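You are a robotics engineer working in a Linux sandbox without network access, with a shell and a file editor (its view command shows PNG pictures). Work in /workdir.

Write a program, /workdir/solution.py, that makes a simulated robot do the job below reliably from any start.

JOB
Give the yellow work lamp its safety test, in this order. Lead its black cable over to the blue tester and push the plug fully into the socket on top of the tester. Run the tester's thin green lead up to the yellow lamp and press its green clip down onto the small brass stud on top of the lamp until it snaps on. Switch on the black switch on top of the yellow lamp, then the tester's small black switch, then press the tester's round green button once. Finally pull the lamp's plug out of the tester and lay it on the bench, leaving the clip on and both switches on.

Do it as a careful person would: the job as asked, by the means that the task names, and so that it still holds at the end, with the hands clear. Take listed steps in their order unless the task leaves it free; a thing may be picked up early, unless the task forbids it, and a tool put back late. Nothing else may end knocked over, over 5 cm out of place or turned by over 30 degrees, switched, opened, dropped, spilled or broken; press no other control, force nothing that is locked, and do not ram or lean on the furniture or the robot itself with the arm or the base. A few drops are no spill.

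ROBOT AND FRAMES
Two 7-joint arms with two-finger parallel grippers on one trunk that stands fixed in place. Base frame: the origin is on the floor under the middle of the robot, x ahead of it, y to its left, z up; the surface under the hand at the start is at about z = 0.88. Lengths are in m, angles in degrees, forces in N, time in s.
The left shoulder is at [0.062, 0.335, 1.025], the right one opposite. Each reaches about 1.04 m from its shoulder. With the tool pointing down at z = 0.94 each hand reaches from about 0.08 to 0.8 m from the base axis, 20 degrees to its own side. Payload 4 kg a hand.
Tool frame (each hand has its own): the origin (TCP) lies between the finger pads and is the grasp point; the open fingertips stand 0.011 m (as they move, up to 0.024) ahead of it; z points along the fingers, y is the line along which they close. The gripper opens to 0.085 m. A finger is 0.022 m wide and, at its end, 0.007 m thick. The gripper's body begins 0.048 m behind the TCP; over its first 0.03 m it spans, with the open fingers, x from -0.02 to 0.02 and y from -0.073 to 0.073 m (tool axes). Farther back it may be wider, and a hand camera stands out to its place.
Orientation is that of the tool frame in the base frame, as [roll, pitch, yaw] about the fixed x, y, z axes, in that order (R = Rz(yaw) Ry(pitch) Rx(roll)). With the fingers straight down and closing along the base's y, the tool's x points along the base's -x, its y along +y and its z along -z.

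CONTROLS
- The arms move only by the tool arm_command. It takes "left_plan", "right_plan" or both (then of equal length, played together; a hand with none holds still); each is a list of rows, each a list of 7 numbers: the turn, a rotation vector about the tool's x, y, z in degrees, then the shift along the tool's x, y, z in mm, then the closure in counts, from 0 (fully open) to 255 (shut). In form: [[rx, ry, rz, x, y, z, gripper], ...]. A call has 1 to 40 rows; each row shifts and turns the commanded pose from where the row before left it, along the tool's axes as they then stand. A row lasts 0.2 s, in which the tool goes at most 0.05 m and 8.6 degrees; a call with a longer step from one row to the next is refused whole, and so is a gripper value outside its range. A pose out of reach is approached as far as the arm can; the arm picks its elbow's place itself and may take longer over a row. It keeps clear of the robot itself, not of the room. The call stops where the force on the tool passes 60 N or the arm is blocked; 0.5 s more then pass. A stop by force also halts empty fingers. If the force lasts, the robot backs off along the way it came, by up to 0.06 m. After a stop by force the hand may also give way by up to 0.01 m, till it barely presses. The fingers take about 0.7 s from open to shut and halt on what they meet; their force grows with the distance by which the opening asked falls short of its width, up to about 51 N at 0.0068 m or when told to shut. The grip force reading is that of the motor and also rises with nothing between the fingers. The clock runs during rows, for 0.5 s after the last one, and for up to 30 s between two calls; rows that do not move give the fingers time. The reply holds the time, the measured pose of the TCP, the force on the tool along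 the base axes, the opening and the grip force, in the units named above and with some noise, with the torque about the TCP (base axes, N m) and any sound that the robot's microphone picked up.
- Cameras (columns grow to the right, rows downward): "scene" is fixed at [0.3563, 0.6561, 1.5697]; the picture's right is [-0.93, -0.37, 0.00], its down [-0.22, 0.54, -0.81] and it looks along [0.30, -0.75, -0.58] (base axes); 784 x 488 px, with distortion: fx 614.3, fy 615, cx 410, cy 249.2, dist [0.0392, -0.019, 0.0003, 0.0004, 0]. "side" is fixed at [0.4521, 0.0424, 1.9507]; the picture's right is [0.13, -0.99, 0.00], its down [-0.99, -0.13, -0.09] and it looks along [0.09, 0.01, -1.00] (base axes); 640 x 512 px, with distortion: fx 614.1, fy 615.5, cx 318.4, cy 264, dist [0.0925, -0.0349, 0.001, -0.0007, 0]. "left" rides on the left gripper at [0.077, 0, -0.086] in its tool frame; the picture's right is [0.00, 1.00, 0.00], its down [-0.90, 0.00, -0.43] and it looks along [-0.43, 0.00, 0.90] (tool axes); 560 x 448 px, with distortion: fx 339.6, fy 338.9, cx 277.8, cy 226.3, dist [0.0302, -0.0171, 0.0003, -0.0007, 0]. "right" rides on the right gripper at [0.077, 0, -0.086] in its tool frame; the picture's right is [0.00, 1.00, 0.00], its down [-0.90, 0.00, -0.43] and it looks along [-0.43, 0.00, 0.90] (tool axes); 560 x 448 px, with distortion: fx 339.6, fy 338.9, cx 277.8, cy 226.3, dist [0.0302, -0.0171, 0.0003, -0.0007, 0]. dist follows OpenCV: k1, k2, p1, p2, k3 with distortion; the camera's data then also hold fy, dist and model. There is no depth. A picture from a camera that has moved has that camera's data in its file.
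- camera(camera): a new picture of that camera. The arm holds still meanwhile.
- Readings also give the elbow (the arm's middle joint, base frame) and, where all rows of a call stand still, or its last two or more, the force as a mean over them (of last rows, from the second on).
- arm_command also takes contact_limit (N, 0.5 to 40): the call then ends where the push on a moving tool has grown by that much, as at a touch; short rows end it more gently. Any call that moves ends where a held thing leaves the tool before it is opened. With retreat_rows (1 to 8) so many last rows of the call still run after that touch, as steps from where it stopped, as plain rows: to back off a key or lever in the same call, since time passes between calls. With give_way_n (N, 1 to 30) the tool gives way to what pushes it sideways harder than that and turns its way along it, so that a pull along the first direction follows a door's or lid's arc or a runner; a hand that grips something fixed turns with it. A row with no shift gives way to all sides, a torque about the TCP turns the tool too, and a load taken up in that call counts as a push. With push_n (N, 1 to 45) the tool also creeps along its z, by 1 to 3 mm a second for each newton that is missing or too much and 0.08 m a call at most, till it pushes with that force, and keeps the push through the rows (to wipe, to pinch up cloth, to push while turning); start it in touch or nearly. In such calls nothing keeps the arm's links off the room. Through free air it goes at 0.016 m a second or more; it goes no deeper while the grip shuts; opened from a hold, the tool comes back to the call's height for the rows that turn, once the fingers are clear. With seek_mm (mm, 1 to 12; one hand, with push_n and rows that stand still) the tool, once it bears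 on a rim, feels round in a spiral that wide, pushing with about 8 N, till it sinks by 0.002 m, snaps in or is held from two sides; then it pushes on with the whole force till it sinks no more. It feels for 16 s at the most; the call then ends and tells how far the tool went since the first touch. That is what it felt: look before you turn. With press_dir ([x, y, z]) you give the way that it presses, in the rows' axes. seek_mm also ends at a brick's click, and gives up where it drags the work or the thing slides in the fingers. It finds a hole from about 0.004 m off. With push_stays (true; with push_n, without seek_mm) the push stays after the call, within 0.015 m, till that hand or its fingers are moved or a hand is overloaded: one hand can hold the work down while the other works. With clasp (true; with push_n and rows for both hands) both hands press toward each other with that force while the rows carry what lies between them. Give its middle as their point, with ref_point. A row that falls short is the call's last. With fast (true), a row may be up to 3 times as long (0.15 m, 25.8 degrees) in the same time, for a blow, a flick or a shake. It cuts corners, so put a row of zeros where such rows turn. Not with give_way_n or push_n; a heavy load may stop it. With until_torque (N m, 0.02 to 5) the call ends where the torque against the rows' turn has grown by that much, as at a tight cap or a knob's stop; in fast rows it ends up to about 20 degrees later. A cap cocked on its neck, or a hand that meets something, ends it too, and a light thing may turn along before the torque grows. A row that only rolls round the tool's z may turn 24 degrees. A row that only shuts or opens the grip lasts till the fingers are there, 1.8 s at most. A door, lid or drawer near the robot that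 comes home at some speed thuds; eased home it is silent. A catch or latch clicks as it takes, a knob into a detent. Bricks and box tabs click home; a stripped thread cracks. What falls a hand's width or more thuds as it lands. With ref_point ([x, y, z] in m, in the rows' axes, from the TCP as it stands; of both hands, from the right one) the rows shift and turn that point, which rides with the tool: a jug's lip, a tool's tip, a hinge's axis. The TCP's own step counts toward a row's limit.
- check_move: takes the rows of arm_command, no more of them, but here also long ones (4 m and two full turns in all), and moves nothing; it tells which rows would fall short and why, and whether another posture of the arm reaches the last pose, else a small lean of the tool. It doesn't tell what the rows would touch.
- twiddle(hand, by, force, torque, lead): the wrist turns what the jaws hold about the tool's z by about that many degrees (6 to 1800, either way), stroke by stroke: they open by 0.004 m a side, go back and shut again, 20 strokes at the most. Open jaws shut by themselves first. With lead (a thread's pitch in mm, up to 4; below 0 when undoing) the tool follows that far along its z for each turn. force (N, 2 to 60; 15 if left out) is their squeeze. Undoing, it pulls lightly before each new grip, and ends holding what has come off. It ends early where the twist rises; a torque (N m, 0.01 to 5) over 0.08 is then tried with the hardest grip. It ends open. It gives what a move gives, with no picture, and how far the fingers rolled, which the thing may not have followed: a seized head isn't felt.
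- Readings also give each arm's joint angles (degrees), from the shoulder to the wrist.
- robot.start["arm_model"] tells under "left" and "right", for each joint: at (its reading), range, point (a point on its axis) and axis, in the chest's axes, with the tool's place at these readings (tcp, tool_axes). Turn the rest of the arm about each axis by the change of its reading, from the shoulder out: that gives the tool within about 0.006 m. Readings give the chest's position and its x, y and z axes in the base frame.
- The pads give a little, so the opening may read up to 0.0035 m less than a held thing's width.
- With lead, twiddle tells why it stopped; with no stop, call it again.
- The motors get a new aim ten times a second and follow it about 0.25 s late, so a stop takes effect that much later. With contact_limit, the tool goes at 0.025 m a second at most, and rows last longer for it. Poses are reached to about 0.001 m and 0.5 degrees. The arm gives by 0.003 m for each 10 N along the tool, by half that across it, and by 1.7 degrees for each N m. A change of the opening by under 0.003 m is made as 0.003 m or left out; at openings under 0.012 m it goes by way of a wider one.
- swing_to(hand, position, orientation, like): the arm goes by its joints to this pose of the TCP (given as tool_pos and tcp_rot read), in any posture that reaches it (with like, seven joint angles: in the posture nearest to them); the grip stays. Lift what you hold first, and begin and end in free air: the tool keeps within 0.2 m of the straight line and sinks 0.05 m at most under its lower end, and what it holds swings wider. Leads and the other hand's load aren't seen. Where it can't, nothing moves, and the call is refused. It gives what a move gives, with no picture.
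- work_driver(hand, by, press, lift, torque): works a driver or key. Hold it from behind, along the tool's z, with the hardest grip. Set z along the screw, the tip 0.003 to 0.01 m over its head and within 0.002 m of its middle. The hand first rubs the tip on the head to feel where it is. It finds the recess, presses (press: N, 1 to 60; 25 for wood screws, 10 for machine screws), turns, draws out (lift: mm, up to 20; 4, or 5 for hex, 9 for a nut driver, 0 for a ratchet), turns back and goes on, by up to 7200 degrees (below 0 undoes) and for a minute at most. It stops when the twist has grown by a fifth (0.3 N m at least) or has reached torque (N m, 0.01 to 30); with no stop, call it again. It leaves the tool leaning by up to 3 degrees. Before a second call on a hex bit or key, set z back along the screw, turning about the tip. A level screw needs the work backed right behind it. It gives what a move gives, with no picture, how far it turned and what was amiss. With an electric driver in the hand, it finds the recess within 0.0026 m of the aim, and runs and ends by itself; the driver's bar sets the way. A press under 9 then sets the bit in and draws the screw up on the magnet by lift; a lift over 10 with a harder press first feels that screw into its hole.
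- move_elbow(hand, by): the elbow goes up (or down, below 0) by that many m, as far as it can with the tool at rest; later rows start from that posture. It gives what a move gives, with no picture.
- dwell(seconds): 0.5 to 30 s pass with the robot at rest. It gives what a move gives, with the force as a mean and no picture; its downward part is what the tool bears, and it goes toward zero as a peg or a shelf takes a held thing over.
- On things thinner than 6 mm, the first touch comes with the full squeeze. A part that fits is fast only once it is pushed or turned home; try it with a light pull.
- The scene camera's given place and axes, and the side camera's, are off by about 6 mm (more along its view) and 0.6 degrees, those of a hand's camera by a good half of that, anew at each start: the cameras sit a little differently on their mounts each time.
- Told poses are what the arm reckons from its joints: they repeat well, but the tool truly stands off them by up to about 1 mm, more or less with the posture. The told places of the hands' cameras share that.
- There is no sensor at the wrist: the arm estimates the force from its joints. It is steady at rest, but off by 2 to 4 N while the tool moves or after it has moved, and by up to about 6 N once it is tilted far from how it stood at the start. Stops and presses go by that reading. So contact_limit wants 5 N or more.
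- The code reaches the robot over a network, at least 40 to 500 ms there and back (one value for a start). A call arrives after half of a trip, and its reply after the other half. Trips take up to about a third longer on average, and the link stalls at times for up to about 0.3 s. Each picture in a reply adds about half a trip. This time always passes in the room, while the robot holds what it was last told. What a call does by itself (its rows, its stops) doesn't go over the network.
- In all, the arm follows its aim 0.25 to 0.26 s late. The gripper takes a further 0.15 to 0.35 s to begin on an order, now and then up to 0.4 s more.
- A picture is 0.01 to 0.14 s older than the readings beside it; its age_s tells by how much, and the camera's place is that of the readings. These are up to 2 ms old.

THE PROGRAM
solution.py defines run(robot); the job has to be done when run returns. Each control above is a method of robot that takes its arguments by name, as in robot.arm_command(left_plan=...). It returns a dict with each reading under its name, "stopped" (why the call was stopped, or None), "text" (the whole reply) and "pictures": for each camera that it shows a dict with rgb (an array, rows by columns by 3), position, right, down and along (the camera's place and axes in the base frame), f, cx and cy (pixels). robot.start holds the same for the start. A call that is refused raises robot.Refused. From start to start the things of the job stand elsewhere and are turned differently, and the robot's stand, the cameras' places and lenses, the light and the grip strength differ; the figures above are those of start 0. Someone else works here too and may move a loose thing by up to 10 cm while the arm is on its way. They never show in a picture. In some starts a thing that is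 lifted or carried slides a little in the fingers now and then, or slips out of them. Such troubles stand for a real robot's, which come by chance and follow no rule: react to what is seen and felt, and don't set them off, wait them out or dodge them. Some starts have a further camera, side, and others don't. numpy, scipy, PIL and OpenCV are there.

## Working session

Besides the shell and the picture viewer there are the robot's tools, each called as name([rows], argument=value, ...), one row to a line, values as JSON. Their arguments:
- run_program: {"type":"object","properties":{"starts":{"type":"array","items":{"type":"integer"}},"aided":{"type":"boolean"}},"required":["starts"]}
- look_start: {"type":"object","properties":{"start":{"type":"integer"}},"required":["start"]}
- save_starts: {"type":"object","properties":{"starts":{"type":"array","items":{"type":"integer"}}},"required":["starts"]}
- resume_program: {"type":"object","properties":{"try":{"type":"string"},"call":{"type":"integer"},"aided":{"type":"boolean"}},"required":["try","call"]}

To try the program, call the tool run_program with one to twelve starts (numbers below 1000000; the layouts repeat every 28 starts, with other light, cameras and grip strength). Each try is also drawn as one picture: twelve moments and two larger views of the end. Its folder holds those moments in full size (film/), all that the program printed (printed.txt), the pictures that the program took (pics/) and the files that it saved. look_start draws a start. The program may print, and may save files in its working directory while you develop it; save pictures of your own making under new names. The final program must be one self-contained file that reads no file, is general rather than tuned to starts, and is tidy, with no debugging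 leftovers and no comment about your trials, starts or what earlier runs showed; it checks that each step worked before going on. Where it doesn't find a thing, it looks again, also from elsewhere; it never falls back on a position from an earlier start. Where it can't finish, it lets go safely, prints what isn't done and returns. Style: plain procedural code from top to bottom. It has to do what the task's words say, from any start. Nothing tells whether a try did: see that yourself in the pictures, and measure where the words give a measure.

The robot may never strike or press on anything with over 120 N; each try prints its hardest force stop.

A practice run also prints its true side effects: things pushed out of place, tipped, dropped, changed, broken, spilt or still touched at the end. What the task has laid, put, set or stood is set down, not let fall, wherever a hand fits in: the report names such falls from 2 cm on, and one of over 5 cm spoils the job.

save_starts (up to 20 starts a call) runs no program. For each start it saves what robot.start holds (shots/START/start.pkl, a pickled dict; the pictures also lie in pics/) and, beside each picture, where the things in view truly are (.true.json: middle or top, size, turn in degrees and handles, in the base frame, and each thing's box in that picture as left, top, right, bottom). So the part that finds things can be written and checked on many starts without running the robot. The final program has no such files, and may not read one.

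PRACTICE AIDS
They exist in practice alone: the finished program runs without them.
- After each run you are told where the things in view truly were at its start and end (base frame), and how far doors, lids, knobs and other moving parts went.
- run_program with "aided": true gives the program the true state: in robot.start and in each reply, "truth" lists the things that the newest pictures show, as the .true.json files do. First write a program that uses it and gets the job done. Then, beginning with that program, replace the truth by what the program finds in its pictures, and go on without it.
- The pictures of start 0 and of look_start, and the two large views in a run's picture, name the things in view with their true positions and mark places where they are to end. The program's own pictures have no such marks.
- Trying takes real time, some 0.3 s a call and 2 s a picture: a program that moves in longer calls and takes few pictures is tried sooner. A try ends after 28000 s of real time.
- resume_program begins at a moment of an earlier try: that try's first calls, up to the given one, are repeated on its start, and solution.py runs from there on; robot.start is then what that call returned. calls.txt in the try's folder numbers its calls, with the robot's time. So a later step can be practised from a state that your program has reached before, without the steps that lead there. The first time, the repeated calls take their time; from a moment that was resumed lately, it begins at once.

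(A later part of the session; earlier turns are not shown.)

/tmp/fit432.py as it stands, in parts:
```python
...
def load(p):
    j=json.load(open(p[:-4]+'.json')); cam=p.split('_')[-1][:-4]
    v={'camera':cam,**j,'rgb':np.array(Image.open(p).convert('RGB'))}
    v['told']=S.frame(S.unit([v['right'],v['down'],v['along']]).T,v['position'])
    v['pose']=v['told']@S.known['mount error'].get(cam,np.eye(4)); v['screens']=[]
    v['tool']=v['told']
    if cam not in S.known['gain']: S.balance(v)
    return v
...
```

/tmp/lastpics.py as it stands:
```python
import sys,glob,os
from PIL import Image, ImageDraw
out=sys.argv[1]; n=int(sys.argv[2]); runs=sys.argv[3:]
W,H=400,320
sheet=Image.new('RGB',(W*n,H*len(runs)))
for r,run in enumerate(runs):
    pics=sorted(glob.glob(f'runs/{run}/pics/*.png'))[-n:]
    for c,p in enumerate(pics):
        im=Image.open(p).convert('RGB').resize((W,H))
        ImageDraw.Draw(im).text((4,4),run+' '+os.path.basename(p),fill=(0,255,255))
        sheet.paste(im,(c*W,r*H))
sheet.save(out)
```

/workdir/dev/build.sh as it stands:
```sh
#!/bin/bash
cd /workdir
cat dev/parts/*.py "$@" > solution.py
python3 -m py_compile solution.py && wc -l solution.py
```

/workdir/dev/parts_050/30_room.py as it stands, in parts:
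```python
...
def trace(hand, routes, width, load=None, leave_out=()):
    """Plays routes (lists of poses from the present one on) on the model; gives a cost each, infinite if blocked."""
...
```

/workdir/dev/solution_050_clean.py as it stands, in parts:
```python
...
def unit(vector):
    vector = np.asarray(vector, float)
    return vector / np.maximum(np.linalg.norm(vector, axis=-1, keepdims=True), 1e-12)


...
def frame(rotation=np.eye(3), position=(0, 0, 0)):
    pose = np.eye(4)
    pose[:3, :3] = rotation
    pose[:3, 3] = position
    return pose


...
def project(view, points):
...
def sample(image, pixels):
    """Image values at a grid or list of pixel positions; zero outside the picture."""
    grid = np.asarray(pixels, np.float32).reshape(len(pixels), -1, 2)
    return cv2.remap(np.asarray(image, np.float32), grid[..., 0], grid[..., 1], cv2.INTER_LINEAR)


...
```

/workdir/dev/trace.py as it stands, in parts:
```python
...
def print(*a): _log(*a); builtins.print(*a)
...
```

```bash
cd /workdir; awk '$2>=48 && $2<=172 {printf "%s:%s:%s ", $1,$2,substr($4,1,4)} END{print ""}' runs/051_start435/calls.txt; ls runs/051_start435/film runs/051_start435/pics | tr '\n' ' '; python3 - <<'E'
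import glob
from PIL import Image, ImageDraw
r='/workdir/runs/051_start435'
ps=sorted(glob.glob(r+'/pics/*.png'))
ps=[p for p in ps if not '/000' in p]
sel=ps[12:30]
W,H=266,213
s=Image.new('RGB',(W*6,H*3))
for i,p in enumerate(sel):
    im=Image.open(p).convert('RGB').resize((W,H),Image.LANCZOS); D=ImageDraw.Draw(im); D.rectangle((0,0,80,12),fill=0); D.text((2,0),p.split('/')[-1],fill=(0,255,255))
    s.paste(im,(i%6*W,i//6*H))
s.save('/tmp/a.png')
E
```

```text
24:51.6:arm_ 25:51.8:came 26:55.4:arm_ 27:57.0:arm_ 28:58.9:arm_ 29:67.2:arm_ 30:68.9:move 31:70.2:arm_ 32:71.4:arm_ 33:74.0:arm_ 34:75.5:arm_ 35:77.5:arm_ 36:79.3:arm_ 37:83.0:arm_ 38:84.4:arm_ 39:85.5:arm_ 40:88.4:swin 41:88.6:came 42:88.9:came 43:92.3:arm_ 44:92.5:came 45:92.8:came 46:96.1:arm_ 47:96.3:came 48:96.6:came 49:98.7:arm_ 50:98.9:came 51:99.2:came 52:101.1:arm_ 53:101.3:came 54:101.6:came 55:103.2:arm_ 56:107.7:arm_ 57:107.9:came 58:110.8:arm_ 59:112.1:move 60:112.3:came 61:117.3:arm_ 62:119.2:move 63:121.8:swin 64:125.7:arm_ 65:127.3:move 66:127.5:came 67:130.8:arm_ 68:131.0:came 69:140.8:arm_ 70:142.9:move 71:145.2:swin 72:150.1:arm_ 73:150.3:came 74:152.7:arm_ 75:154.4:arm_ 76:156.2:arm_ 77:158.4:arm_ 78:162.8:arm_ 79:169.4:arm_ 80:169.6:came 
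runs/051_start435/film: 00_0s.png 01_17s.png 02_52s.png 03_74s.png 04_96s.png 05_117s.png 06_158s.png 07_191s.png 08_240s.png 09_284s.png 10_365s.png 11_423s.png  runs/051_start435/pics: 000_left.json 000_left.png 000_right.json 000_right.png 000_scene.json 000_scene.png 000_side.json 000_side.png 006_scene.json 006_scene.png 007_side.json 007_side.png 009_left.json 009_left.png 010_right.json 010_right.png 013_left.json 013_left.png 014_right.json 014_right.png 016_left.json 016_left.png 017_right.json 017_right.png 020_left.json 020_left.png 021_right.json 021_right.png 025_left.json 025_left.png 028_left.json 028_left.png 031_left.json 031_left.png 052_scene.json 052_scene.png 053_side.json 053_side.png 055_left.json 055_left.png 056_right.json 056_right.png 059_left.json 059_left.png 060_right.json 060_right.png 062_left.json 062_left.png 063_right.json 063_right.png 065_left.json 065_left.png 067_right.json 067_right.png 071_right.json 071_right.png 074_right.json 074_right.png 082_left.json 082_left.png 084_left.json 084_left.png 091_right.json 091_right.png 100_right.json 100_right.png 105_left.json 105_left.png 106_right.json 106_right.png 119_left.json 119_left.png 120_right.json 120_right.png 126_left.json 126_left.png 128_left.json 128_left.png 130_left.json 130_left.png 132_left.json 132_left.png 135_left.json 135_left.png 138_left.json 138_left.png 146_left.json 146_left.png 151_left.json 151_left.png 160_left.json 160_left.png 163_left.json 163_left.png 170_left.json 170_left.png 172_left.json 172_left.png 175_left.json 175_left.png 177_left.json 177_left.png 180_left.json 180_left.png 186_left.json 186_left.png 196_right.json 196_right.png 198_right.json 198_right.png 203_right.json 203_right.png 205_right.json 205_right.png 214_right.json 214_right.png 221_right.json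 221_right.png 231_right.json 231_right.png 234_right.json 234_right.png 237_right.json 237_right.png 243_left.json 243_left.png 
```

View /tmp/a.png

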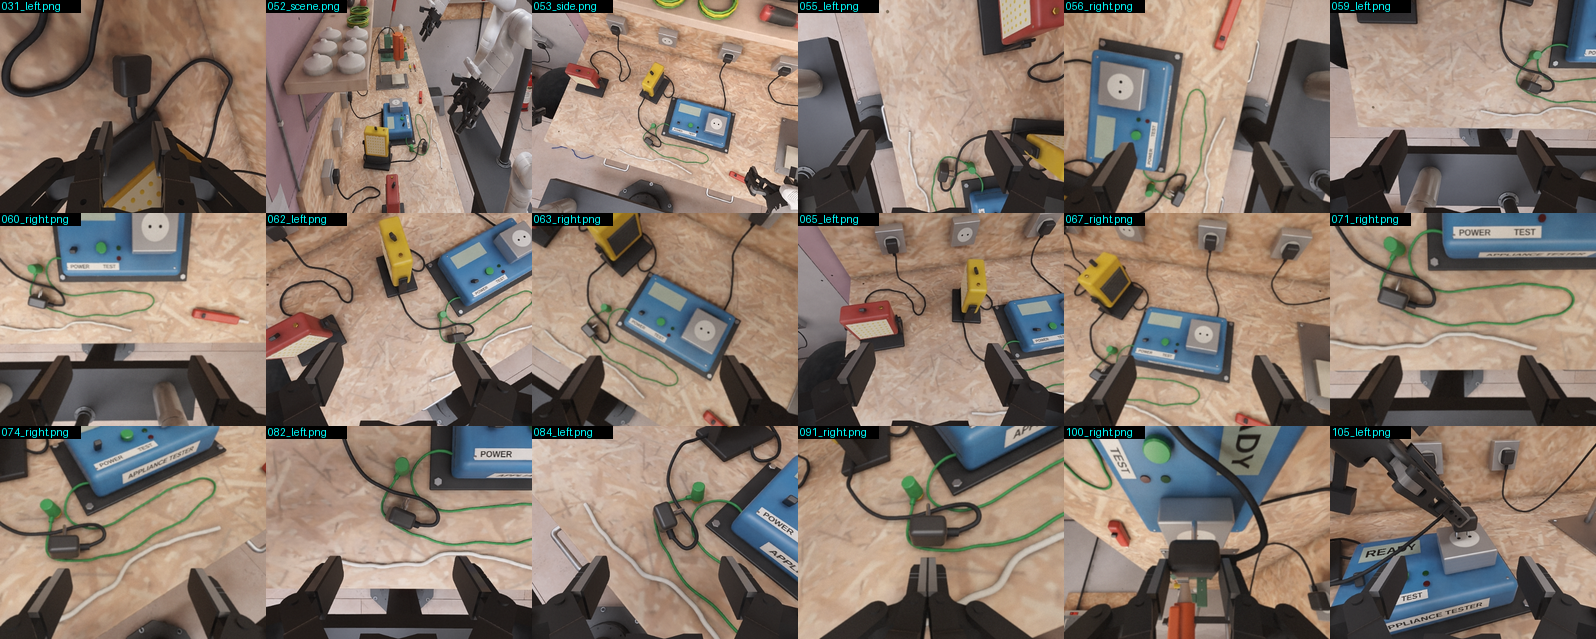

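```bash
cd /workdir; sed -n 20,75p dev/parts/00_head.py; cat > /tmp/early.py <<'E'
"""For each run: the times of the pictures whose display matches READY and PASS."""
import glob,json,sys,os,numpy as np,cv2
TX={0:.6,1:.65,2:.55,3:.55,4:.55,5:.55,6:.65,7:.55,8:.65,9:.65,10:.6,11:.65,12:.55,13:.55,14:.65,15:.6,16:.65,17:.55,18:.65,19:.55,20:.55,21:.55,22:.6,23:.6,24:.6,25:.65,26:.55,27:.6}
TY={k:-.195 for k in TX}; TY.update({k:-.245 for k in (5,10,11,14,15,20,25,26)}); TY.update({4:-.145,12:-.145})
sys.path.insert(0,'/workdir/dev'); import solution_050_clean as S
def crop(p,L,m=0):
    j=json.load(open(p[:-4]+'.json')); v={**j,'pose':S.frame(S.unit([j['right'],j['down'],j['along']]).T,j['position'])}
    xs=np.arange(16+m,-16-m-1,-1)*1e-3; ys=np.arange(45+m,-45-m-1,-1)*1e-3
    pts=np.stack([*np.meshgrid(xs,ys,indexing='ij'),np.zeros((len(xs),len(ys)))],-1)+S.DISPLAY+[TX[L],TY[L],S.BENCH_Z]
    px=S.project(v,pts)
    if ((pts[0,0]-j['position'])@j['along'])<0.03: return None
    im=cv2.imread(p)
    if not(0<=px[len(xs)//2,len(ys)//2,0]<im.shape[1] and -10<=px[len(xs)//2,len(ys)//2,1]<im.shape[0]): return None
    return cv2.GaussianBlur(S.sample(cv2.GaussianBlur(im[...,1],(0,0),1),px),(0,0),1.2)
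def pics(d):
    cams=[float(l.split()[1]) for l in open(d+'/calls.txt') if l[0].isdigit() and l.split()[3]=='camera']
    ps=[p for p in sorted(glob.glob(d+'/pics/*.png')) if not os.path.basename(p).startswith('000')]
    return list(zip(cams,ps))
ref=dict((round(t),p) for t,p in pics('/workdir/runs/051_start431'))
T={'READY':crop(ref[201],11)[4:-4,4:-4],'TEST':crop(ref[206],11)[4:-4,4:-4],'PASS':crop(ref[209],11)[4:-4,4:-4]}
for d in sys.argv[1:]:
    if not os.path.exists(d+'/calls.txt') or 'Done: press the test' not in open(d+'/printed.txt').read(): print(d[5:],'(no test)'); continue
    L=int(d.split('start')[1])%28; seen={k:[] for k in T}; blank=[]
    for t,p in pics(d):
        c=crop(p,L,8)
        if c is None: continue
        sc={k:cv2.matchTemplate(c,T[k],cv2.TM_CCOEFF_NORMED).max() for k in T}; k=max(sc,key=sc.get)
        if sc[k]>0.6 and c[12:-12,12:-12].std()>6: seen[k].append(round(t))
        elif c[14:-14,14:-14].std()<4 and c[14:-14,14:-14].mean()>90: blank.append(round(t))
    end=min(seen['TEST']+seen['PASS']+[9999]); first=min(seen['READY']+[9999])
    print(d[5:],'EARLY' if end-first>22 else 'ok','blank',max([b for b in blank if b<first]+[-1]),'ready',first,'test',end)
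E
python3 /tmp/early.py runs/05[012]* runs/04[46]* runs/03[5-9]* > /tmp/early.txt 2>&1; grep -c " ok" /tmp/early.txt; grep -v " ok" /tmp/early.txt; grep "9999" /tmp/early.txt | head; grep "^05" /tmp/early.txt | awk '{printf "%s:%s/%s/%s ", substr($1,10),$4,$6,$8}'
```

```text
CAMERA_SIGHT = np.array([-0.34, 0.0, 0.94])

# The tester's frame lies on the bench under its socket; the tester is bolted to the bench.
BENCH_TOP = ((-0.25, -0.45, -0.1), (0.335, 0.7, 0.4))
FIXTURES = {
    "tester": ((-0.082, -0.062, 0.0), (0.082, 0.202, 0.061)),
    "plate": ((-0.1, -0.08, 0.0), (0.1, 0.222, 0.008)),
    "socket": ((-0.043, -0.043, 0.0), (0.043, 0.043, 0.097)),
    "tester switch": ((-0.05, 0.15, 0.0), (-0.01, 0.17, 0.082)),
    "button": ((-0.043, 0.092, 0.0), (-0.017, 0.118, 0.07)),
    "wall": ((0.335, -2.0, 0.0), (0.6, 1.0, 1.0)),
    "shelf": ((0.104, -2.0, 0.537), (0.6, 0.72, 0.8)),
    "free outlet": ((0.295, 0.247, 0.112), (0.4, 0.343, 0.208)),
    "tester's outlet": ((0.265, -0.025, 0.09), (0.4, 0.075, 0.208)),
    "lamp's outlet": ((0.265, 0.515, 0.09), (0.4, 0.615, 0.208)),
    "heat gun": ((-0.125, -0.48, 0.0), (0.2, -0.345, 0.37)),
    "heat gun's lead": ((0.15, -0.42, 0.0), (0.4, -0.165, 0.26)),
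}

# A lamp's frame lies on the bench under its middle; x points to the stud, y to its back.
LAMP_PARTS = {
    "head": ((-0.061, -0.026, 0.0), (0.061, 0.026, 0.17)),
    "yoke": ((-0.08, -0.016, 0.0), (0.08, 0.016, 0.135)),
    "foot": ((-0.07, -0.052, 0.0), (0.07, 0.052, 0.014)),
    "switch": ((-0.008, -0.016, 0.17), (0.008, 0.016, 0.193)),
}

# What each switch sits on.
CASES = {"lamp": "lamp head", "tester": "tester"}

# The plug's frame lies in the middle of its body; the pins point along -z and the cable leaves along -y.
PLUG_HALF = np.array([0.0177, 0.0197, 0.0134])
PIN_TIPS = np.array([[-0.0095, 0, -0.031], [0.0095, 0, -0.031]])

# Places in the frames of the tester and of the lamp.
SOCKET = np.array([0.0, 0.0, 0.097])
PLUG_HOME = np.array([0.0, 0.0, 0.109])
BUTTON = np.array([-0.03, 0.105, 0.068])
DISPLAY = np.array([0.04, 0.125, 0.062])
TESTER_PIVOT = np.array([-0.03, 0.16, 0.061])
LEAD_START = np.array([-0.05, 0.21, 0.03])
LAMP_PIVOT = np.array([0.0, 0.0, 0.171])
STUD = np.array([0.04, 0.0, 0.172])
CLIP_HOME = np.array([0.04, 0.0, 0.191])

# Poses of the left hand for a look over the whole bench (position, heading, tilt); the right hand mirrors them.
SURVEY = (((0.45, 0.23, 1.19), 80, 15), ((0.45, 0.2, 1.21), 0, 10),
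          ((0.5, 0.19, 1.25), -30, 35), ((0.45, 0.25, 1.27), -10, 52))

known = {}
97
051_start435 EARLY blank 102 ready 182 test 350
035_start131 (no test)
036_start159 (no test)
037_start171 (no test)
037_start172 (no test)
037_start174 (no test)
037_start179 (no test)
037_start183 (no test)
037_start187 (no test)
037_start188 (no test)
037_start215 (no test)
037_start243 (no test)
037_start271 (no test)
037_start299 (no test)
037_start327 (no test)
050_start426 ok blank 30 ready 9999 test 216
044_start386 ok blank 31 ready 9999 test 204
046_start401 ok blank 81 ready 9999 test 259
038_start345 ok blank 92 ready 9999 test 282
039_start346 ok blank 266 ready 9999 test 9999
420:30/205/211 426:30/9999/216 430:33/205/210 432:297/414/423 434:94/204/212 436:219/284/293 438:98/294/300 439:430/537/544 440:189/333/339 443:118/241/255 445:99/212/218 447:106/233/244 421:32/229/239 422:109/222/229 423:109/220/226 424:207/238/243 425:118/244/252 427:177/218/224 428:34/223/230 429:31/210/216 431:92/198/206 433:123/236/242 435:102/182/350 437:168/205/211 441:31/241/247 442:32/259/264 444:151/265/276 446:107/211/216 
```

```bash
cd /workdir; for p in 091_right 100_right 106_right; do python3 -c "
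import json,sys,numpy as np
j=json.load(open('runs/051_start435/pics/$p.json')); print('$p',j['position'],j['right'],j['down'],j['along'])"; done
cat > solution.py <<'E'
def run(robot):
    s=robot.start
    print({k:s[k] for k in s if k.startswith('right_')}); print(s.get('text','')[:600])
    for c in ('side','scene','right','left'): robot.camera(camera=c)
E
```

```text
091_right [0.3545, 0.0157, 1.0587] [-0.3358, -0.8972, -0.2868] [-0.7963, 0.433, -0.4224] [0.5032, 0.0866, -0.8599]
100_right [0.5991, -0.05, 1.0618] [1.0, 0.001, -0.0031] [0.0033, -0.4164, 0.9091] [-0.0003, -0.9092, -0.4164]
106_right [0.5969, -0.1081, 1.0525] [0.9999, 0.0124, -0.0057] [0.0103, -0.4078, 0.9131] [0.009, -0.9129, -0.4079]
```

resume_program(try="051_start435", call=78)

```text
start 435: the program ran to its end; ended at 164 s after 4 calls; force stops 0; side effects: task lamp plug is still touched; picture: runs/053_start435/film.png
truly, at the start (base frame, m): yellow task lamp plug middle [0.796, 0.187, 0.902], turned -40.0 degrees; test outlet on top of the appliance tester middle [0.6, -0.245, 0.958], turned 90.0 degrees; yellow task lamp middle [0.718, 0.075, 0.967], turned 167.0 degrees; yellow task lamp switch middle [0.719, 0.08, 1.06], turned to -0.0 degrees (shut 0.0, open 60.0); appliance tester power switch middle [0.565, -0.085, 0.95], turned to -0.0 degrees (shut 0.0, open 60.0); appliance tester test button middle [0.57, -0.14, 0.944], slid to -0.0 (shut 0.0, open 0.004); red task lamp switch middle [0.645, 0.38, 1.06], turned to -0.0 degrees (shut 0.0, open 60.0); red task lamp middle [0.65, 0.38, 0.967], turned -90.0 degrees; green earth clip middle [0.52, 0.07, 0.897], turned -90.0 degrees; earth test lead middle [0.459, -0.084, 0.883]; white flex offcut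 middle [0.382, -0.025, 0.883]; electrician bench first drawer middle [0.526, 0.159, 0.762], slid to 0.0 (shut 0.0, open 0.34); voltage pen switch middle [0.417, -0.383, 0.908], turned to -0.0 degrees (shut 0.0, open 60.0)
truly, at the end (base frame, m): yellow task lamp plug middle [0.44, 0.028, 0.945], turned -110.0 degrees; test outlet on top of the appliance tester middle [0.6, -0.245, 0.958], turned 90.0 degrees; yellow task lamp middle [0.718, 0.075, 0.967], turned 167.0 degrees; yellow task lamp switch middle [0.719, 0.08, 1.06], turned to -0.0 degrees (shut 0.0, open 60.0); appliance tester power switch middle [0.565, -0.085, 0.95], turned to -0.0 degrees (shut 0.0, open 60.0); appliance tester test button middle [0.57, -0.14, 0.944], slid to -0.0 (shut 0.0, open 0.004); white flex offcut middle [0.382, -0.025, 0.883]; green earth clip middle [0.534, 0.025, 0.897], turned -118.0 degrees; earth test lead middle [0.462, -0.086, 0.883]; yellow task lamp lead middle [0.629, 0.047, 0.902]; electrician bench first drawer middle [0.526, 0.159, 0.762], slid to 0.0 (shut 0.0, open 0.34); red task lamp switch middle [0.645, 0.38, 1.06], turned to -0.0 degrees (shut 0.0, open 60.0); red task lamp middle [0.65, 0.38, 0.967], turned -90.0 degrees; ceiling rose middle [0.76, 0.36, 1.467], turned -89.0 degrees; ceiling rose middle [0.76, 0.26, 1.467], turned -89.0 degrees; voltage pen switch middle [0.417, -0.383, 0.908], turned to -0.0 degrees (shut 0.0, open 60.0)
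truly, parts that move: yellow task lamp switch turns from 0 (shut) to 60 (open) degrees: -0 at the start, -0 to -0 on the way, -0 at the end; appliance tester power switch turns from 0 (shut) to 60 (open) degrees: -0 at the start, -0 to -0 on the way, -0 at the end; appliance tester test button slides from 0 (shut) to 4 (open) mm: -0 at the start, -0 to -0 on the way, -0 at the end; red task lamp switch turns from 0 (shut) to 60 (open) degrees: -0 at the start, -0 to -0 on the way, -0 at the end; electrician bench first drawer slides from 0 (shut) to 340 (open) mm: 0 at the start, 0 to 0 on the way, 0 at the end; voltage pen switch turns from 0 (shut) to 60 (open) degrees: -0 at the start, -0 to -0 on the way, -0 at the end; heat gun dial turns from 0 (shut) to 120 (open) degrees: 0 at the start, 0 to 0 on the way, 0 at the end; electrician bench second drawer slides from 0 (shut) to 340 (open) mm: 0 at the start, 0 to 0 on the way, 0 at the end
{'right_tool_pos': [0.4055, 0.0361, 0.9626], 'right_tcp_rot': [-154.2, -48.6, -41.0], 'right_wrist_force': [-1.0, -2.2, -2.5], 'right_ft_torque': [0.6, -0.21, 0.45], 'right_width': 0.04, 'right_grip_force': 55.4, 'right_joint angles': [70.8, 30.7, -7.3, 109.6, 70.5, 62.7, -154.5], 'right_elbow': [0.1361, -0.13, 1.3869]}
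time_s: 162.8
left_tool_pos: [0.42, 0.3599, 1.2702]
left_tcp_rot: [-179.8, -35.1, -0.1]
left_wrist_force: [2.3, -1.5, -1.7]
left_ft_torque: [0.26, 0.1, 0.35]
left_width: 0.0853
left_grip_force: 0.1
left_joint angles: [-7.2, -16.0, 1.4, 88.6, -4.6, 72.6, 8.6]
left_elbow: [-0.056, 0.321, 1.429]
right_tool_pos: [0.4055, 0.0361, 0.9626]
right_tcp_rot: [-154.2, -48.6, -41.0]
right_wrist_force: [-1.0, -2.2, -2.5]
right_ft_torque: [0.6, -0.21, 0.45]
right_width: 0.04
right_grip_force: 55.4
right_joint angles: [70.8, 30.7, -7.3, 109.6, 70.5, 62.7, -154.5]
right_elbow: [0.1361, -0.13, 1.3869]
right joi
```

resume_program(try="051_start435", call=79)

```text
start 435: the program ran to its end; ended at 171 s after 4 calls; force stops 0; side effects: task lamp plug is still touched; picture: runs/054_start435/film.png
truly, at the start (base frame, m): yellow task lamp plug middle [0.796, 0.187, 0.902], turned -40.0 degrees; test outlet on top of the appliance tester middle [0.6, -0.245, 0.958], turned 90.0 degrees; yellow task lamp middle [0.718, 0.075, 0.967], turned 167.0 degrees; yellow task lamp switch middle [0.719, 0.08, 1.06], turned to -0.0 degrees (shut 0.0, open 60.0); appliance tester power switch middle [0.565, -0.085, 0.95], turned to -0.0 degrees (shut 0.0, open 60.0); appliance tester test button middle [0.57, -0.14, 0.944], slid to -0.0 (shut 0.0, open 0.004); red task lamp switch middle [0.645, 0.38, 1.06], turned to -0.0 degrees (shut 0.0, open 60.0); red task lamp middle [0.65, 0.38, 0.967], turned -90.0 degrees; green earth clip middle [0.52, 0.07, 0.897], turned -90.0 degrees; earth test lead middle [0.459, -0.084, 0.883]; white flex offcut middle [0.382, -0.025, 0.883]; electrician bench first drawer middle [0.526, 0.159, 0.762], slid to 0.0 (shut 0.0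, open 0.34); voltage pen switch middle [0.417, -0.383, 0.908], turned to -0.0 degrees (shut 0.0, open 60.0)
truly, at the end (base frame, m): yellow task lamp plug middle [0.598, -0.185, 1.008], turned 89.0 degrees; test outlet on top of the appliance tester middle [0.6, -0.245, 0.958], turned 90.0 degrees; yellow task lamp middle [0.699, 0.046, 0.967], turned -165.0 degrees; yellow task lamp switch middle [0.698, 0.051, 1.06], turned to -0.0 degrees (shut 0.0, open 60.0); appliance tester power switch middle [0.565, -0.085, 0.95], turned to 0.1 degrees (shut 0.0, open 60.0); appliance tester test button middle [0.57, -0.14, 0.944], slid to -0.0 (shut 0.0, open 0.004); yellow task lamp lead middle [0.67, -0.025, 0.925]; earth test lead middle [0.462, -0.086, 0.883]; green earth clip middle [0.534, 0.025, 0.897], turned -118.0 degrees; appliance tester lead middle [0.807, -0.249, 0.917]; appliance tester plug middle [0.891, -0.22, 1.04], turned -90.0 degrees; white flex offcut middle [0.382, -0.025, 0.883]; red task lamp switch middle [0.645, 0.38, 1.06], turned to -0.0 degrees (shut 0.0, open 60.0); voltage pen switch middle [0.417, -0.383, 0.908], turned to -0.0 degrees (shut 0.0, open 60.0); electrician bench second drawer middle [0.526, -0.362, 0.762], slid to 0.0 (shut 0.0, open 0.34); voltage pen middle [0.407, -0.435, 0.891], turned 170.0 degrees
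truly, parts that move: yellow task lamp switch turns from 0 (shut) to 60 (open) degrees: -0 at the start, -0 to -0 on the way, -0 at the end; appliance tester power switch turns from 0 (shut) to 60 (open) degrees: -0 at the start, -0 to 0.1 on the way, 0.1 at the end; appliance tester test button slides from 0 (shut) to 4 (open) mm: -0 at the start, -0 to -0 on the way, -0 at the end; red task lamp switch turns from 0 (shut) to 60 (open) degrees: -0 at the start, -0 to -0 on the way, -0 at the end; electrician bench first drawer slides from 0 (shut) to 340 (open) mm: 0 at the start, 0 to 0 on the way, 0 at the end; voltage pen switch turns from 0 (shut) to 60 (open) degrees: -0 at the start, -0 to -0 on the way, -0 at the end; electrician bench second drawer slides from 0 (shut) to 340 (open) mm: 0 at the start, 0 to 0 on the way, 0 at the end
{'right_tool_pos': [0.5985, -0.1648, 1.0457], 'right_tcp_rot': [-179.9, 39.8, 89.8], 'right_wrist_force': [-1.8, -2.4, -0.4], 'right_ft_torque': [0.37, 0.04, -0.05], 'right_width': 0.04, 'right_grip_force': 55.5, 'right_joint angles': [34.5, 53.0, 2.4, 35.9, 33.2, 111.6, 63.9], 'right_elbow': [0.3401, -0.144, 1.2779]}
time_s: 169.4
left_tool_pos: [0.42, 0.3599, 1.2702]
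left_tcp_rot: [-179.8, -35.1, -0.1]
left_wrist_force: [2.7, -1.2, -2.6]
left_ft_torque: [0.04, -0.03, 0.26]
left_width: 0.0853
left_grip_force: 0.1
left_joint angles: [-7.2, -16.0, 1.4, 88.6, -4.6, 72.6, 8.6]
left_elbow: [-0.056, 0.321, 1.429]
right_tool_pos: [0.5985, -0.1648, 1.0457]
right_tcp_rot: [-179.9, 39.8, 89.8]
right_wrist_force: [-1.8, -2.4, -0.4]
right_ft_torque: [0.37, 0.04, -0.05]
right_width: 0.04
right_grip_force: 55.5
right_joint angles: [34.5, 53.0, 2.4, 35.9, 33.2, 111.6, 63.9]
right_elbow: [0.3401, -0.144, 1.2779]
right joi
```

```bash
cd /workdir; dev/build.sh; python3 - <<'E'
import glob
from PIL import Image
rs=sorted(glob.glob('runs/05[34]_*'))
s=Image.new('RGB',(1600,2*440))
for i,r in enumerate(rs):
    ps=[p for p in sorted(glob.glob(r+'/pics/*.png'))][-4:]
    print(ps)
    for j,p in enumerate(ps[:3]):
        im=Image.open(p).convert('RGB'); im.thumbnail((540,440)); s.paste(im,(j*533,i*440))
s.save('/tmp/a.png')
E
```

```text
2135 solution.py
['runs/053_start435/pics/099_side.png', 'runs/053_start435/pics/100_scene.png', 'runs/053_start435/pics/101_right.png', 'runs/053_start435/pics/102_left.png']
['runs/054_start435/pics/102_side.png', 'runs/054_start435/pics/103_scene.png', 'runs/054_start435/pics/104_right.png', 'runs/054_start435/pics/105_left.png']
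```

View /tmp/a.png

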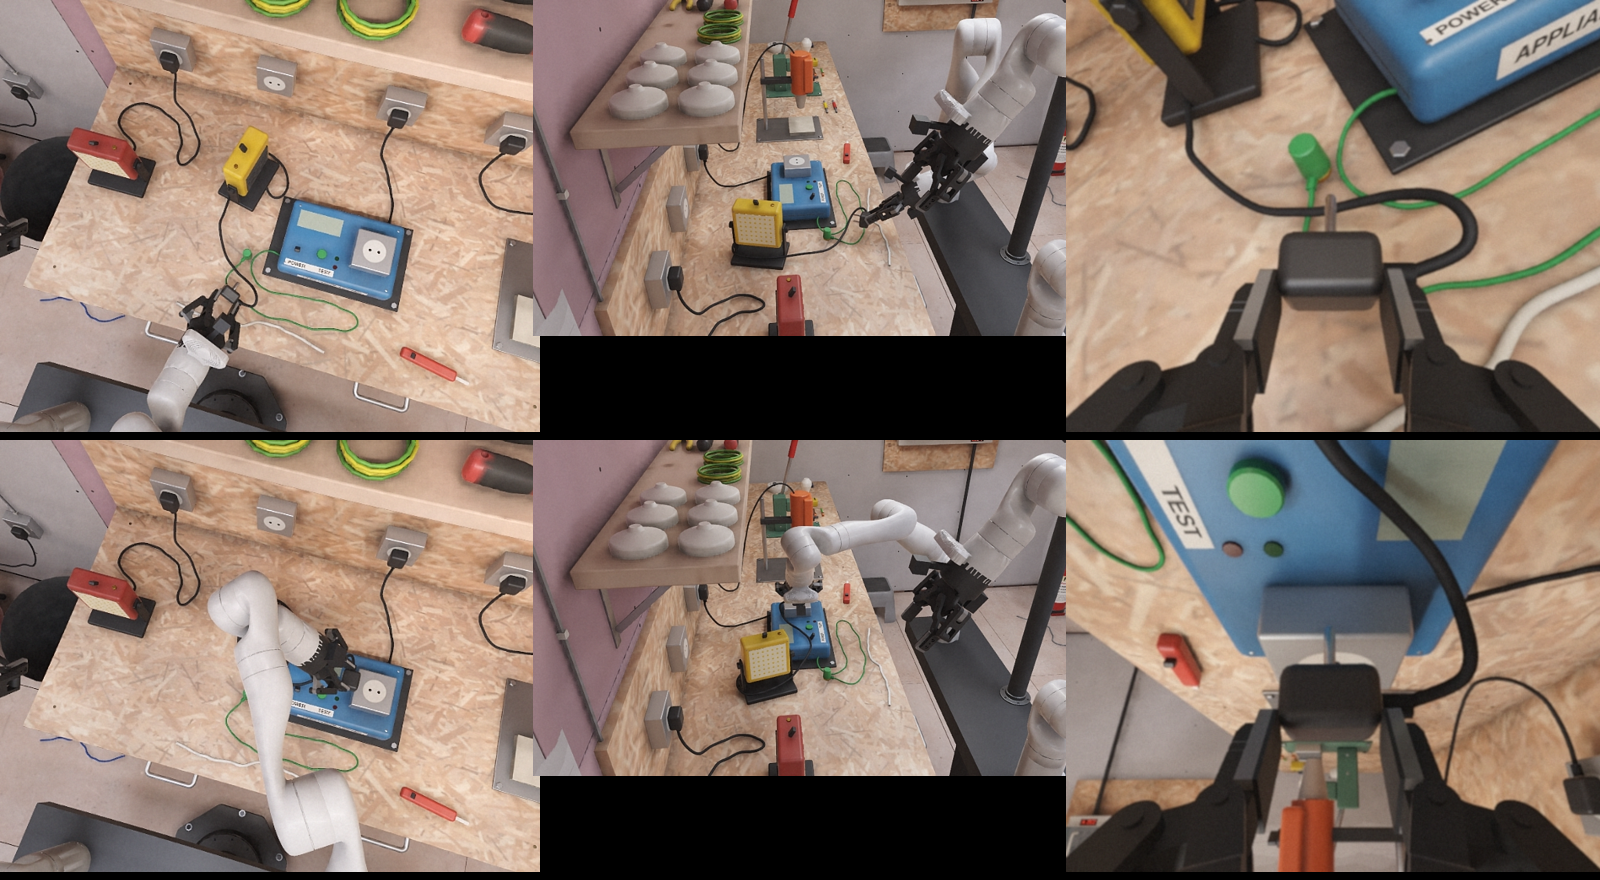

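```bash
cd /workdir; python3 - <<'E'
import glob,re,collections
c=collections.Counter(); n=0
for d in sorted(glob.glob('runs/0[34]*')):
    try: t=open(d+'/trace.txt').read()
    except: continue
    if 'switch_on lamp' not in t: continue
    n+=1
    pre,post=t.split('switch_on lamp',1)
    for s in re.findall(r"heard: ([^']*)'",pre): c['pre '+s]+=1
    for s in re.findall(r"heard: ([^']*)'",post): c['post '+s]+=1
    if 'click' in pre: print(d)
print(n,c)
for d in sorted(glob.glob('runs/0[34]*')):
    L=int(d.split('start')[1])%28
    try: t=open(d+'/trace.txt').read()
    except: continue
    if 'lead_round_lamp' not in t or d<'runs/035': continue
    i=t.index('lead_round_lamp'); j=t.index('lead_round_lamp ->')
    seg=t[i:j]
    if 'travel' in seg or L in(15,19,20): print(d[5:],'L',L,re.findall(r'travel (\w+) (\[\[.*?\]\])',seg), re.findall(r'best_goal \w+ plug.*-> (.*?\]\])',t)[:1])
E
cat dev/parts/30_room.py | sed -n '/^def awkwardness/,/^def effort/p' | head -60
```

```text
69 Counter({'post click': 207, 'pre snap': 138, 'post pop': 69, 'pre thud': 5})
035_start127 L 15 [('left', '[[563.9, 109.8, 986.1] [150.4, -0.6, 51.3]]')] ['[[439.3, 44.8, 910.7] [0.0, 0.0, -135.0]]']
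035_start131 L 19 [('left', '[[613.3, 161.1, 984.6] [-179.2, -21.7, -17.2]]')] ['[[550.4, -194.4, 989.0] [-0.0, 0.0, 90.2]]']
035_start132 L 20 [('left', '[[604.4, 74.9, 988.0] [-166.1, 0.4, -44.4]]')] ['[[589.4, 44.6, 897.9] [-180.0, 90.0, 0.0]]']
036_start155 L 15 [] ['[[441.8, -74.0, 910.8] [0.0, 0.0, -135.0]]']
036_start160 L 20 [('left', '[[596.0, 57.5, 997.9] [-178.2, 16.4, -138.6]]')] ['[[549.5, -245.3, 989.1] [0.0, 0.0, -89.9]]']
037_start183 L 15 [] ['[[598.2, -245.3, 988.8] [-0.0, -0.1, -90.1]]']
037_start187 L 19 [('left', '[[610.8, 161.7, 984.6] [-179.9, -20.8, -16.9]]')] ['[[589.8, 96.0, 910.9] [0.0, 0.0, 180.0]]']
037_start188 L 20 [('left', '[[619.3, 43.2, 994.7] [178.9, 32.1, -147.4]]')] ['[[549.1, -245.6, 989.1] [0.0, 0.0, -90.0]]']
037_start215 L 19 [('left', '[[616.7, 162.0, 984.0] [-179.4, -11.7, -16.9]]')] ['[[589.8, 95.2, 910.8] [0.0, 0.0, 180.0]]']
037_start243 L 19 [('left', '[[617.2, 161.6, 984.1] [-178.1, -12.0, -17.0]]')] ['[[588.1, 96.7, 910.6] [0.0, 0.0, 180.0]]']
037_start271 L 19 [('left', '[[612.6, 163.5, 984.5] [178.2, -21.0, -15.3]]')] ['[[590.9, 94.7, 910.5] [0.0, 0.0, 180.0]]']
037_start299 L 19 [('left', '[[616.5, 170.0, 998.2] [-166.2, -7.2, -99.8]]')] ['[[549.3, -193.6, 988.8] [-0.0, -0.2, -90.4]]']
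037_start327 L 19 [('left', '[[613.7, 161.4, 984.6] [179.0, -21.0, -16.3]]')] ['[[591.2, 94.0, 910.4] [0.0, 0.0, 180.0]]']
039_start355 L 19 [('left', '[[613.4, 164.0, 984.5] [176.8, -20.1, -14.8]]')] ['[[587.7, 95.2, 910.8] [0.0, 0.0, 180.0]]']
039_start383 L 19 [('left', '[[612.7, 162.5, 984.5] [-178.9, -21.8, -16.9]]')] ['[[589.6, 95.2, 910.7] [0.0, 0.0, 180.0]]']
045_start379 L 15 [] ['[[439.1, -74.6, 910.8] [0.0, 0.0, -135.0]]']
def awkwardness(hand, poses, width, load=None, leave_out=()):
    """A cost for each of these tool poses with the elbow up; infinite where it is blocked or out of reach."""
    cost = np.full(len(poses), np.inf)
    wrist = poses[:, :3, 3] - WRIST_TO_TCP * poses[:, :3, 2]
    near = np.flatnonzero((np.linalg.norm(wrist - shoulder(hand), axis=1) < 0.725) & (poses[:, 2, 2] < 0.3))
    if len(near):
        angles = elbow_up(hand, poses[near])
        room = clearance(hand, angles, width, load, leave_out)
        fine = np.abs(pose_error(arm_chain(hand, angles)[0], poses[near])).max(axis=1) < 0.001
        fine &= (np.abs(angles[:, 5]) > 12) & (room > 0.001)
        strains = [1 - room / 0.025, 1.5 - angles[:, 3] / 35, angles[:, 3] / 15 - 7.3, np.abs(angles[:, 4]) / 50 - 0.7,
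                   np.minimum(1.8 - angles[:, 5] / 22, 1.9), np.abs(angles[:, 6]) / 50 - 2]
        cost[near[fine]] = (np.maximum(strains, 0) ** 2).sum(axis=0)[fine]
    return cost


def effort(hand, poses):
```

```bash
cd /workdir; for r in 045_start379 036_start155 037_start183; do echo == $r; awk '/take_hold plug/{f=1} f{print} /socket_is_filled|snap/{if(f&&/snap/)exit}' runs/$r/trace.txt | grep -E "plan_carry|best_goal|travel|WINDING|lead_round|take_hold ->|best_find|lay_down|insert_plug" | cut -c1-260 | sed -E 's/\(\(\[\[.*\.\.[0-9]+\) ->/... ->/' | head -14; done; grep -n "find_lamp\|fit" runs/045_start379/trace.txt | head -4 | cut -c1-220;  sed -n '/^def trace/,$p;/^def detours/,/^def trace/p' dev/parts/30_room.py | head -70
```

```text
== 045_start379
  42.9    plan_carry plug (([[598.8, -244.8, 988.9] [0.0, 0.0, 89.9]],0),([[598.8, -244.8, 988.9] [-0.0, -0.0, -90.1]],4)) -> ((left,[[-9.0, -35.0, 16.5] [150.0, 0.0, 90.0]],0.010),(left,[[-4.6, -35.0, 18.3] [165.0, 0.0, 90.0]],0.010)) cpu 3.0
  52.6    travel left [[749.0, 185.5, 978.1] [150.3, 2.9, 50.2]] -> True
  58.3  take_hold -> left cpu 3.4
  58.3  insert_plug left
  60.2    lead_round_lamp left [[598.8, -244.8, 988.9] [0.0, 0.0, 89.9]]
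  60.2    lead_round_lamp -> None
  60.2  insert_plug -> False
  60.2    lay_down left plug (([[598.8, -244.8, 988.9] [0.0, 0.0, 89.9]],0),([[598.8, -244.8, 988.9] [-0.0, -0.0, -90.1]],4))
  60.2      best_goal left plug ... -> [[439.1, -74.6, 910.8] [0.0, 0.0, -135.0]]
  70.8      travel left [[420.7, -43.5, 947.3] [150.0, -0.0, -45.0]] [[0.035, -0.003, 0.022, 0.028]] -> True
  78.6      travel left [[448.2, -16.7, 1039.1] [150.2, 0.1, -45.0]] -> True
  78.6    lay_down -> None cpu 3.5
  82.6      travel left [[420.0, 360.0, 1270.0] [180.0, -35.0, 0.0]] -> True cpu 0.5
 108.0    travel right [[396.8, -74.0, 1050.2] [180.0, -20.0, 0.0]] None -> True cpu 0.5
== 036_start155
  45.6    plan_carry plug (([[601.2, -244.5, 988.9] [0.0, 0.0, 89.8]],0),([[601.2, -244.5, 988.9] [-0.0, -0.0, -90.2]],4)) -> ((left,[[-9.0, -35.0, 16.5] [150.0, 0.0, 90.0]],0.010),(left,[[-4.6, -35.0, 18.3] [165.0, 0.0, 90.0]],0.010)) cpu 2.8
  53.1    travel left [[744.6, 182.0, 975.4] [150.7, -0.7, 50.3]] -> True
  58.0  take_hold -> left cpu 3.2
  58.0  insert_plug left
  59.9    lead_round_lamp left [[601.2, -244.5, 988.9] [0.0, 0.0, 89.8]]
  59.9    lead_round_lamp -> None
  59.9  insert_plug -> False
  59.9    lay_down left plug (([[601.2, -244.5, 988.9] [0.0, 0.0, 89.8]],0),([[601.2, -244.5, 988.9] [-0.0, -0.0, -90.2]],4))
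  59.9      best_goal left plug ... -> [[441.8, -74.0, 910.8] [0.0, 0.0, -135.0]]
  70.1      travel left [[423.4, -42.9, 947.3] [150.0, -0.0, -45.0]] [[0.035, -0.003, 0.022, 0.028]] -> True
  77.5      travel left [[450.0, -15.9, 1038.2] [150.1, -0.4, -45.2]] -> True
  77.5    lay_down -> None cpu 3.5
  83.6      travel left [[420.0, 360.0, 1270.0] [180.0, -35.0, 0.0]] -> True cpu 0.6
 105.6    travel right [[398.8, -73.8, 1049.7] [180.0, -20.0, 0.0]] None -> True cpu 0.6
== 037_start183
  57.6      travel left [[735.6, 177.2, 973.1] [180.0, -20.0, -30.0]] -> True
  65.8  take_hold -> None
  67.5    travel left [[754.5, 198.3, 1049.3] [180.0, -20.0, -15.0]] None -> True
  69.7    travel left [[711.5, 209.8, 1026.1] [180.0, -40.0, -15.0]] None -> True
  69.7    best_find plug (v31,v33) [0.796, 0.187, 0.912] -> ([[837.0, 208.9, 911.4] [1.8, -1.5, -63.5]],0.920) cpu 3.8
  69.7      WINDING 22
  69.7    plan_carry plug (([[598.2, -245.3, 988.8] [0.0, 0.1, 89.9]],0),([[598.2, -245.3, 988.8] [-0.0, -0.1, -90.1]],4)) -> ((left,[[-0.0, -18.8, 13.5] [180.0, -30.0, 90.0]],0.036),(left,[[-0.0, -1.8, 12.8] [180.0, -40.0, 90.0]],0.036),(left,[[-0.0, 1.2, 13.
  82.0    travel left [[793.2, 188.9, 971.1] [178.2, -31.7, 27.5]] -> True
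  89.4  take_hold -> left cpu 3.6
  89.4  insert_plug left
  89.4    best_goal left plug ... -> [[598.2, -245.3, 988.8] [-0.0, -0.1, -90.1]]
  93.8    lead_round_lamp left [[598.2, -245.3, 988.8] [0.0, 0.1, 89.9]]
  93.8    lead_round_lamp -> None
 100.1      travel left [[579.5, -135.3, 1014.2] [179.9, -30.0, -0.0]] [[0.008, -0.0, 0.025, 0.028]] -> True
19:  32.1    find_lamp (v3,v4,v6..10)
21:  32.1      fit (v6,v7,v9..8) [[715.0, 80.0, 880.0] [0.0, 0.0, 170.0]] (25,16,12..7) -> ([[720.5, 75.0, 879.9] [0.0, 0.0, 166.7]],0.796)
24:  32.1    find_lamp -> True
29:  32.1    fit (v6,v7,v9..8) [[600.0, -233.5, 880.0] [0.0, 0.0, 0.0]] -> ([[599.0, -246.3, 879.9] [-0.0, 0.0, -0.1]],0.624)
def trace(hand, routes, width, load=None, leave_out=()):
    """Plays routes (lists of poses from the present one on) on the model; gives a cost each, infinite if blocked."""
    routes = np.asarray(routes)
    angles = np.tile(joints(hand), (len(routes), 1))
    first = arm_chain(hand, angles[:1])[0][0]
    least = min(0.001, clearance(hand, angles[:1], width, load, leave_out)[0] - 0.001)
    cost, alive, behind = np.zeros(len(routes)), np.arange(len(routes)), np.tile(first, (len(routes), 1, 1))
    for leg in range(routes.shape[1]):
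        error = pose_error(behind, routes[:, leg])
        length = np.linalg.norm(error[:, :3], axis=1) + 0.15 * np.linalg.norm(error[:, 3:], axis=1)
        steps = int(length[alive].max() / 0.02) + 1
        for goal in between(behind, routes[:, leg], np.arange(1, steps + 1) / steps):
            moved = step_joints(hand, angles[alive], goal[alive], 3)
            room = clearance(hand, moved, width, load, leave_out)
            tool, points, _ = arm_chain(hand, moved)
            fine = np.abs(pose_error(tool, goal[alive])).max(axis=1) < 0.002
            swing = np.abs(moved - angles[alive]).max(axis=1)
            cramped = np.clip(1 - room / 0.04, 0, 1) ** 2 + np.clip(1 - moved[:, 3] / 30, 0, 1)
            cramped += np.clip(1 - np.abs(moved[:, 5]) / 25, 0, 1) + (elbow_aside(points) / 0.25) ** 2
            cost[alive] += length[alive] / steps * (1 + 6 * cramped) + 0.002 * swing
            angles[alive] = moved
            alive = alive[fine & (room > least) & (swing < 25)]
            if not len(alive):
                return np.full(len(routes), np.inf)
        behind = routes[:, leg]
    return np.where(np.isin(np.arange(len(routes)), alive), cost, np.inf)


def detours(hand, goal, count, spread):
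def detours(hand, goal, count, spread):
    """Routes to goal over two poses on the way, scattered round the straight way and round the joints' way."""
    """Routes to goal over two poses on the way, scattered round the straight way and round the joints' way."""
    start, random = aim(hand), known["random"]
    start, random = aim(hand), known["random"]
    shares = np.array([[1 / 3], [2 / 3]])
    shares = np.array([[1 / 3], [2 / 3]])
    by_joints = arm_chain(hand, joints(hand) * (1 - shares) + elbow_up(hand, goal[None]) * shares)[0]
    by_joints = arm_chain(hand, joints(hand) * (1 - shares) + elbow_up(hand, goal[None]) * shares)[0]
    ways = [np.array(between(start, goal, shares[:, 0])), by_joints]
    ways = [np.array(between(start, goal, shares[:, 0])), by_joints]
    routes = [[*way, goal] for way in ways]
    routes = [[*way, goal] for way in ways]
    for index in range(count):
    for index in range(count):
        size = spread * random.uniform(0.15, 1)
        size = spread * random.uniform(0.15, 1)
        common = random.normal(0, 0.08, 3) + [-0.03, 0, 0.08]
        common = random.normal(0, 0.08, 3) + [-0.03, 0, 0.08]
        vias = []
        vias = []
        for via, end in zip(ways[index % 2], (start, goal)):
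        for via, end in zip(ways[index % 2], (start, goal)):
            near_end = via[:3, 3] + random.uniform(0, 1) * (end[:3, 3] - via[:3, 3])
            near_end = via[:3, 3] + random.uniform(0, 1) * (end[:3, 3] - via[:3, 3])
            spin = Rotation.from_rotvec(size * random.normal(0, 0.25, 3)).as_matrix()
            spin = Rotation.from_rotvec(size * random.normal(0, 0.25, 3)).as_matrix()
            vias.append(frame(spin @ via[:3, :3], near_end + size * (common + random.normal(0, 0.04, 3))))
            vias.append(frame(spin @ via[:3, :3], near_end + size * (common + random.normal(0, 0.04, 3))))
        routes.append([*vias, goal])
        routes.append([*vias, goal])
    return np.array(routes)
    return np.array(routes)
```

```bash
cd /workdir && md5sum solution.py dev/solution_050_clean.py && ls runs | tail -20 && python3 /tmp/lastpics.py /tmp/a.png 4 $(ls runs | grep '^052')
```

```text
ffa55f2e522ed0485b97d9b9c5d1579c  solution.py
ffa55f2e522ed0485b97d9b9c5d1579c  dev/solution_050_clean.py
050_start445
050_start447
051_start421
051_start422
051_start423
051_start424
051_start425
051_start427
051_start428
051_start429
051_start431
051_start433
051_start435
051_start437
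052_start441
052_start442
052_start444
052_start446
053_start435
054_start435
```

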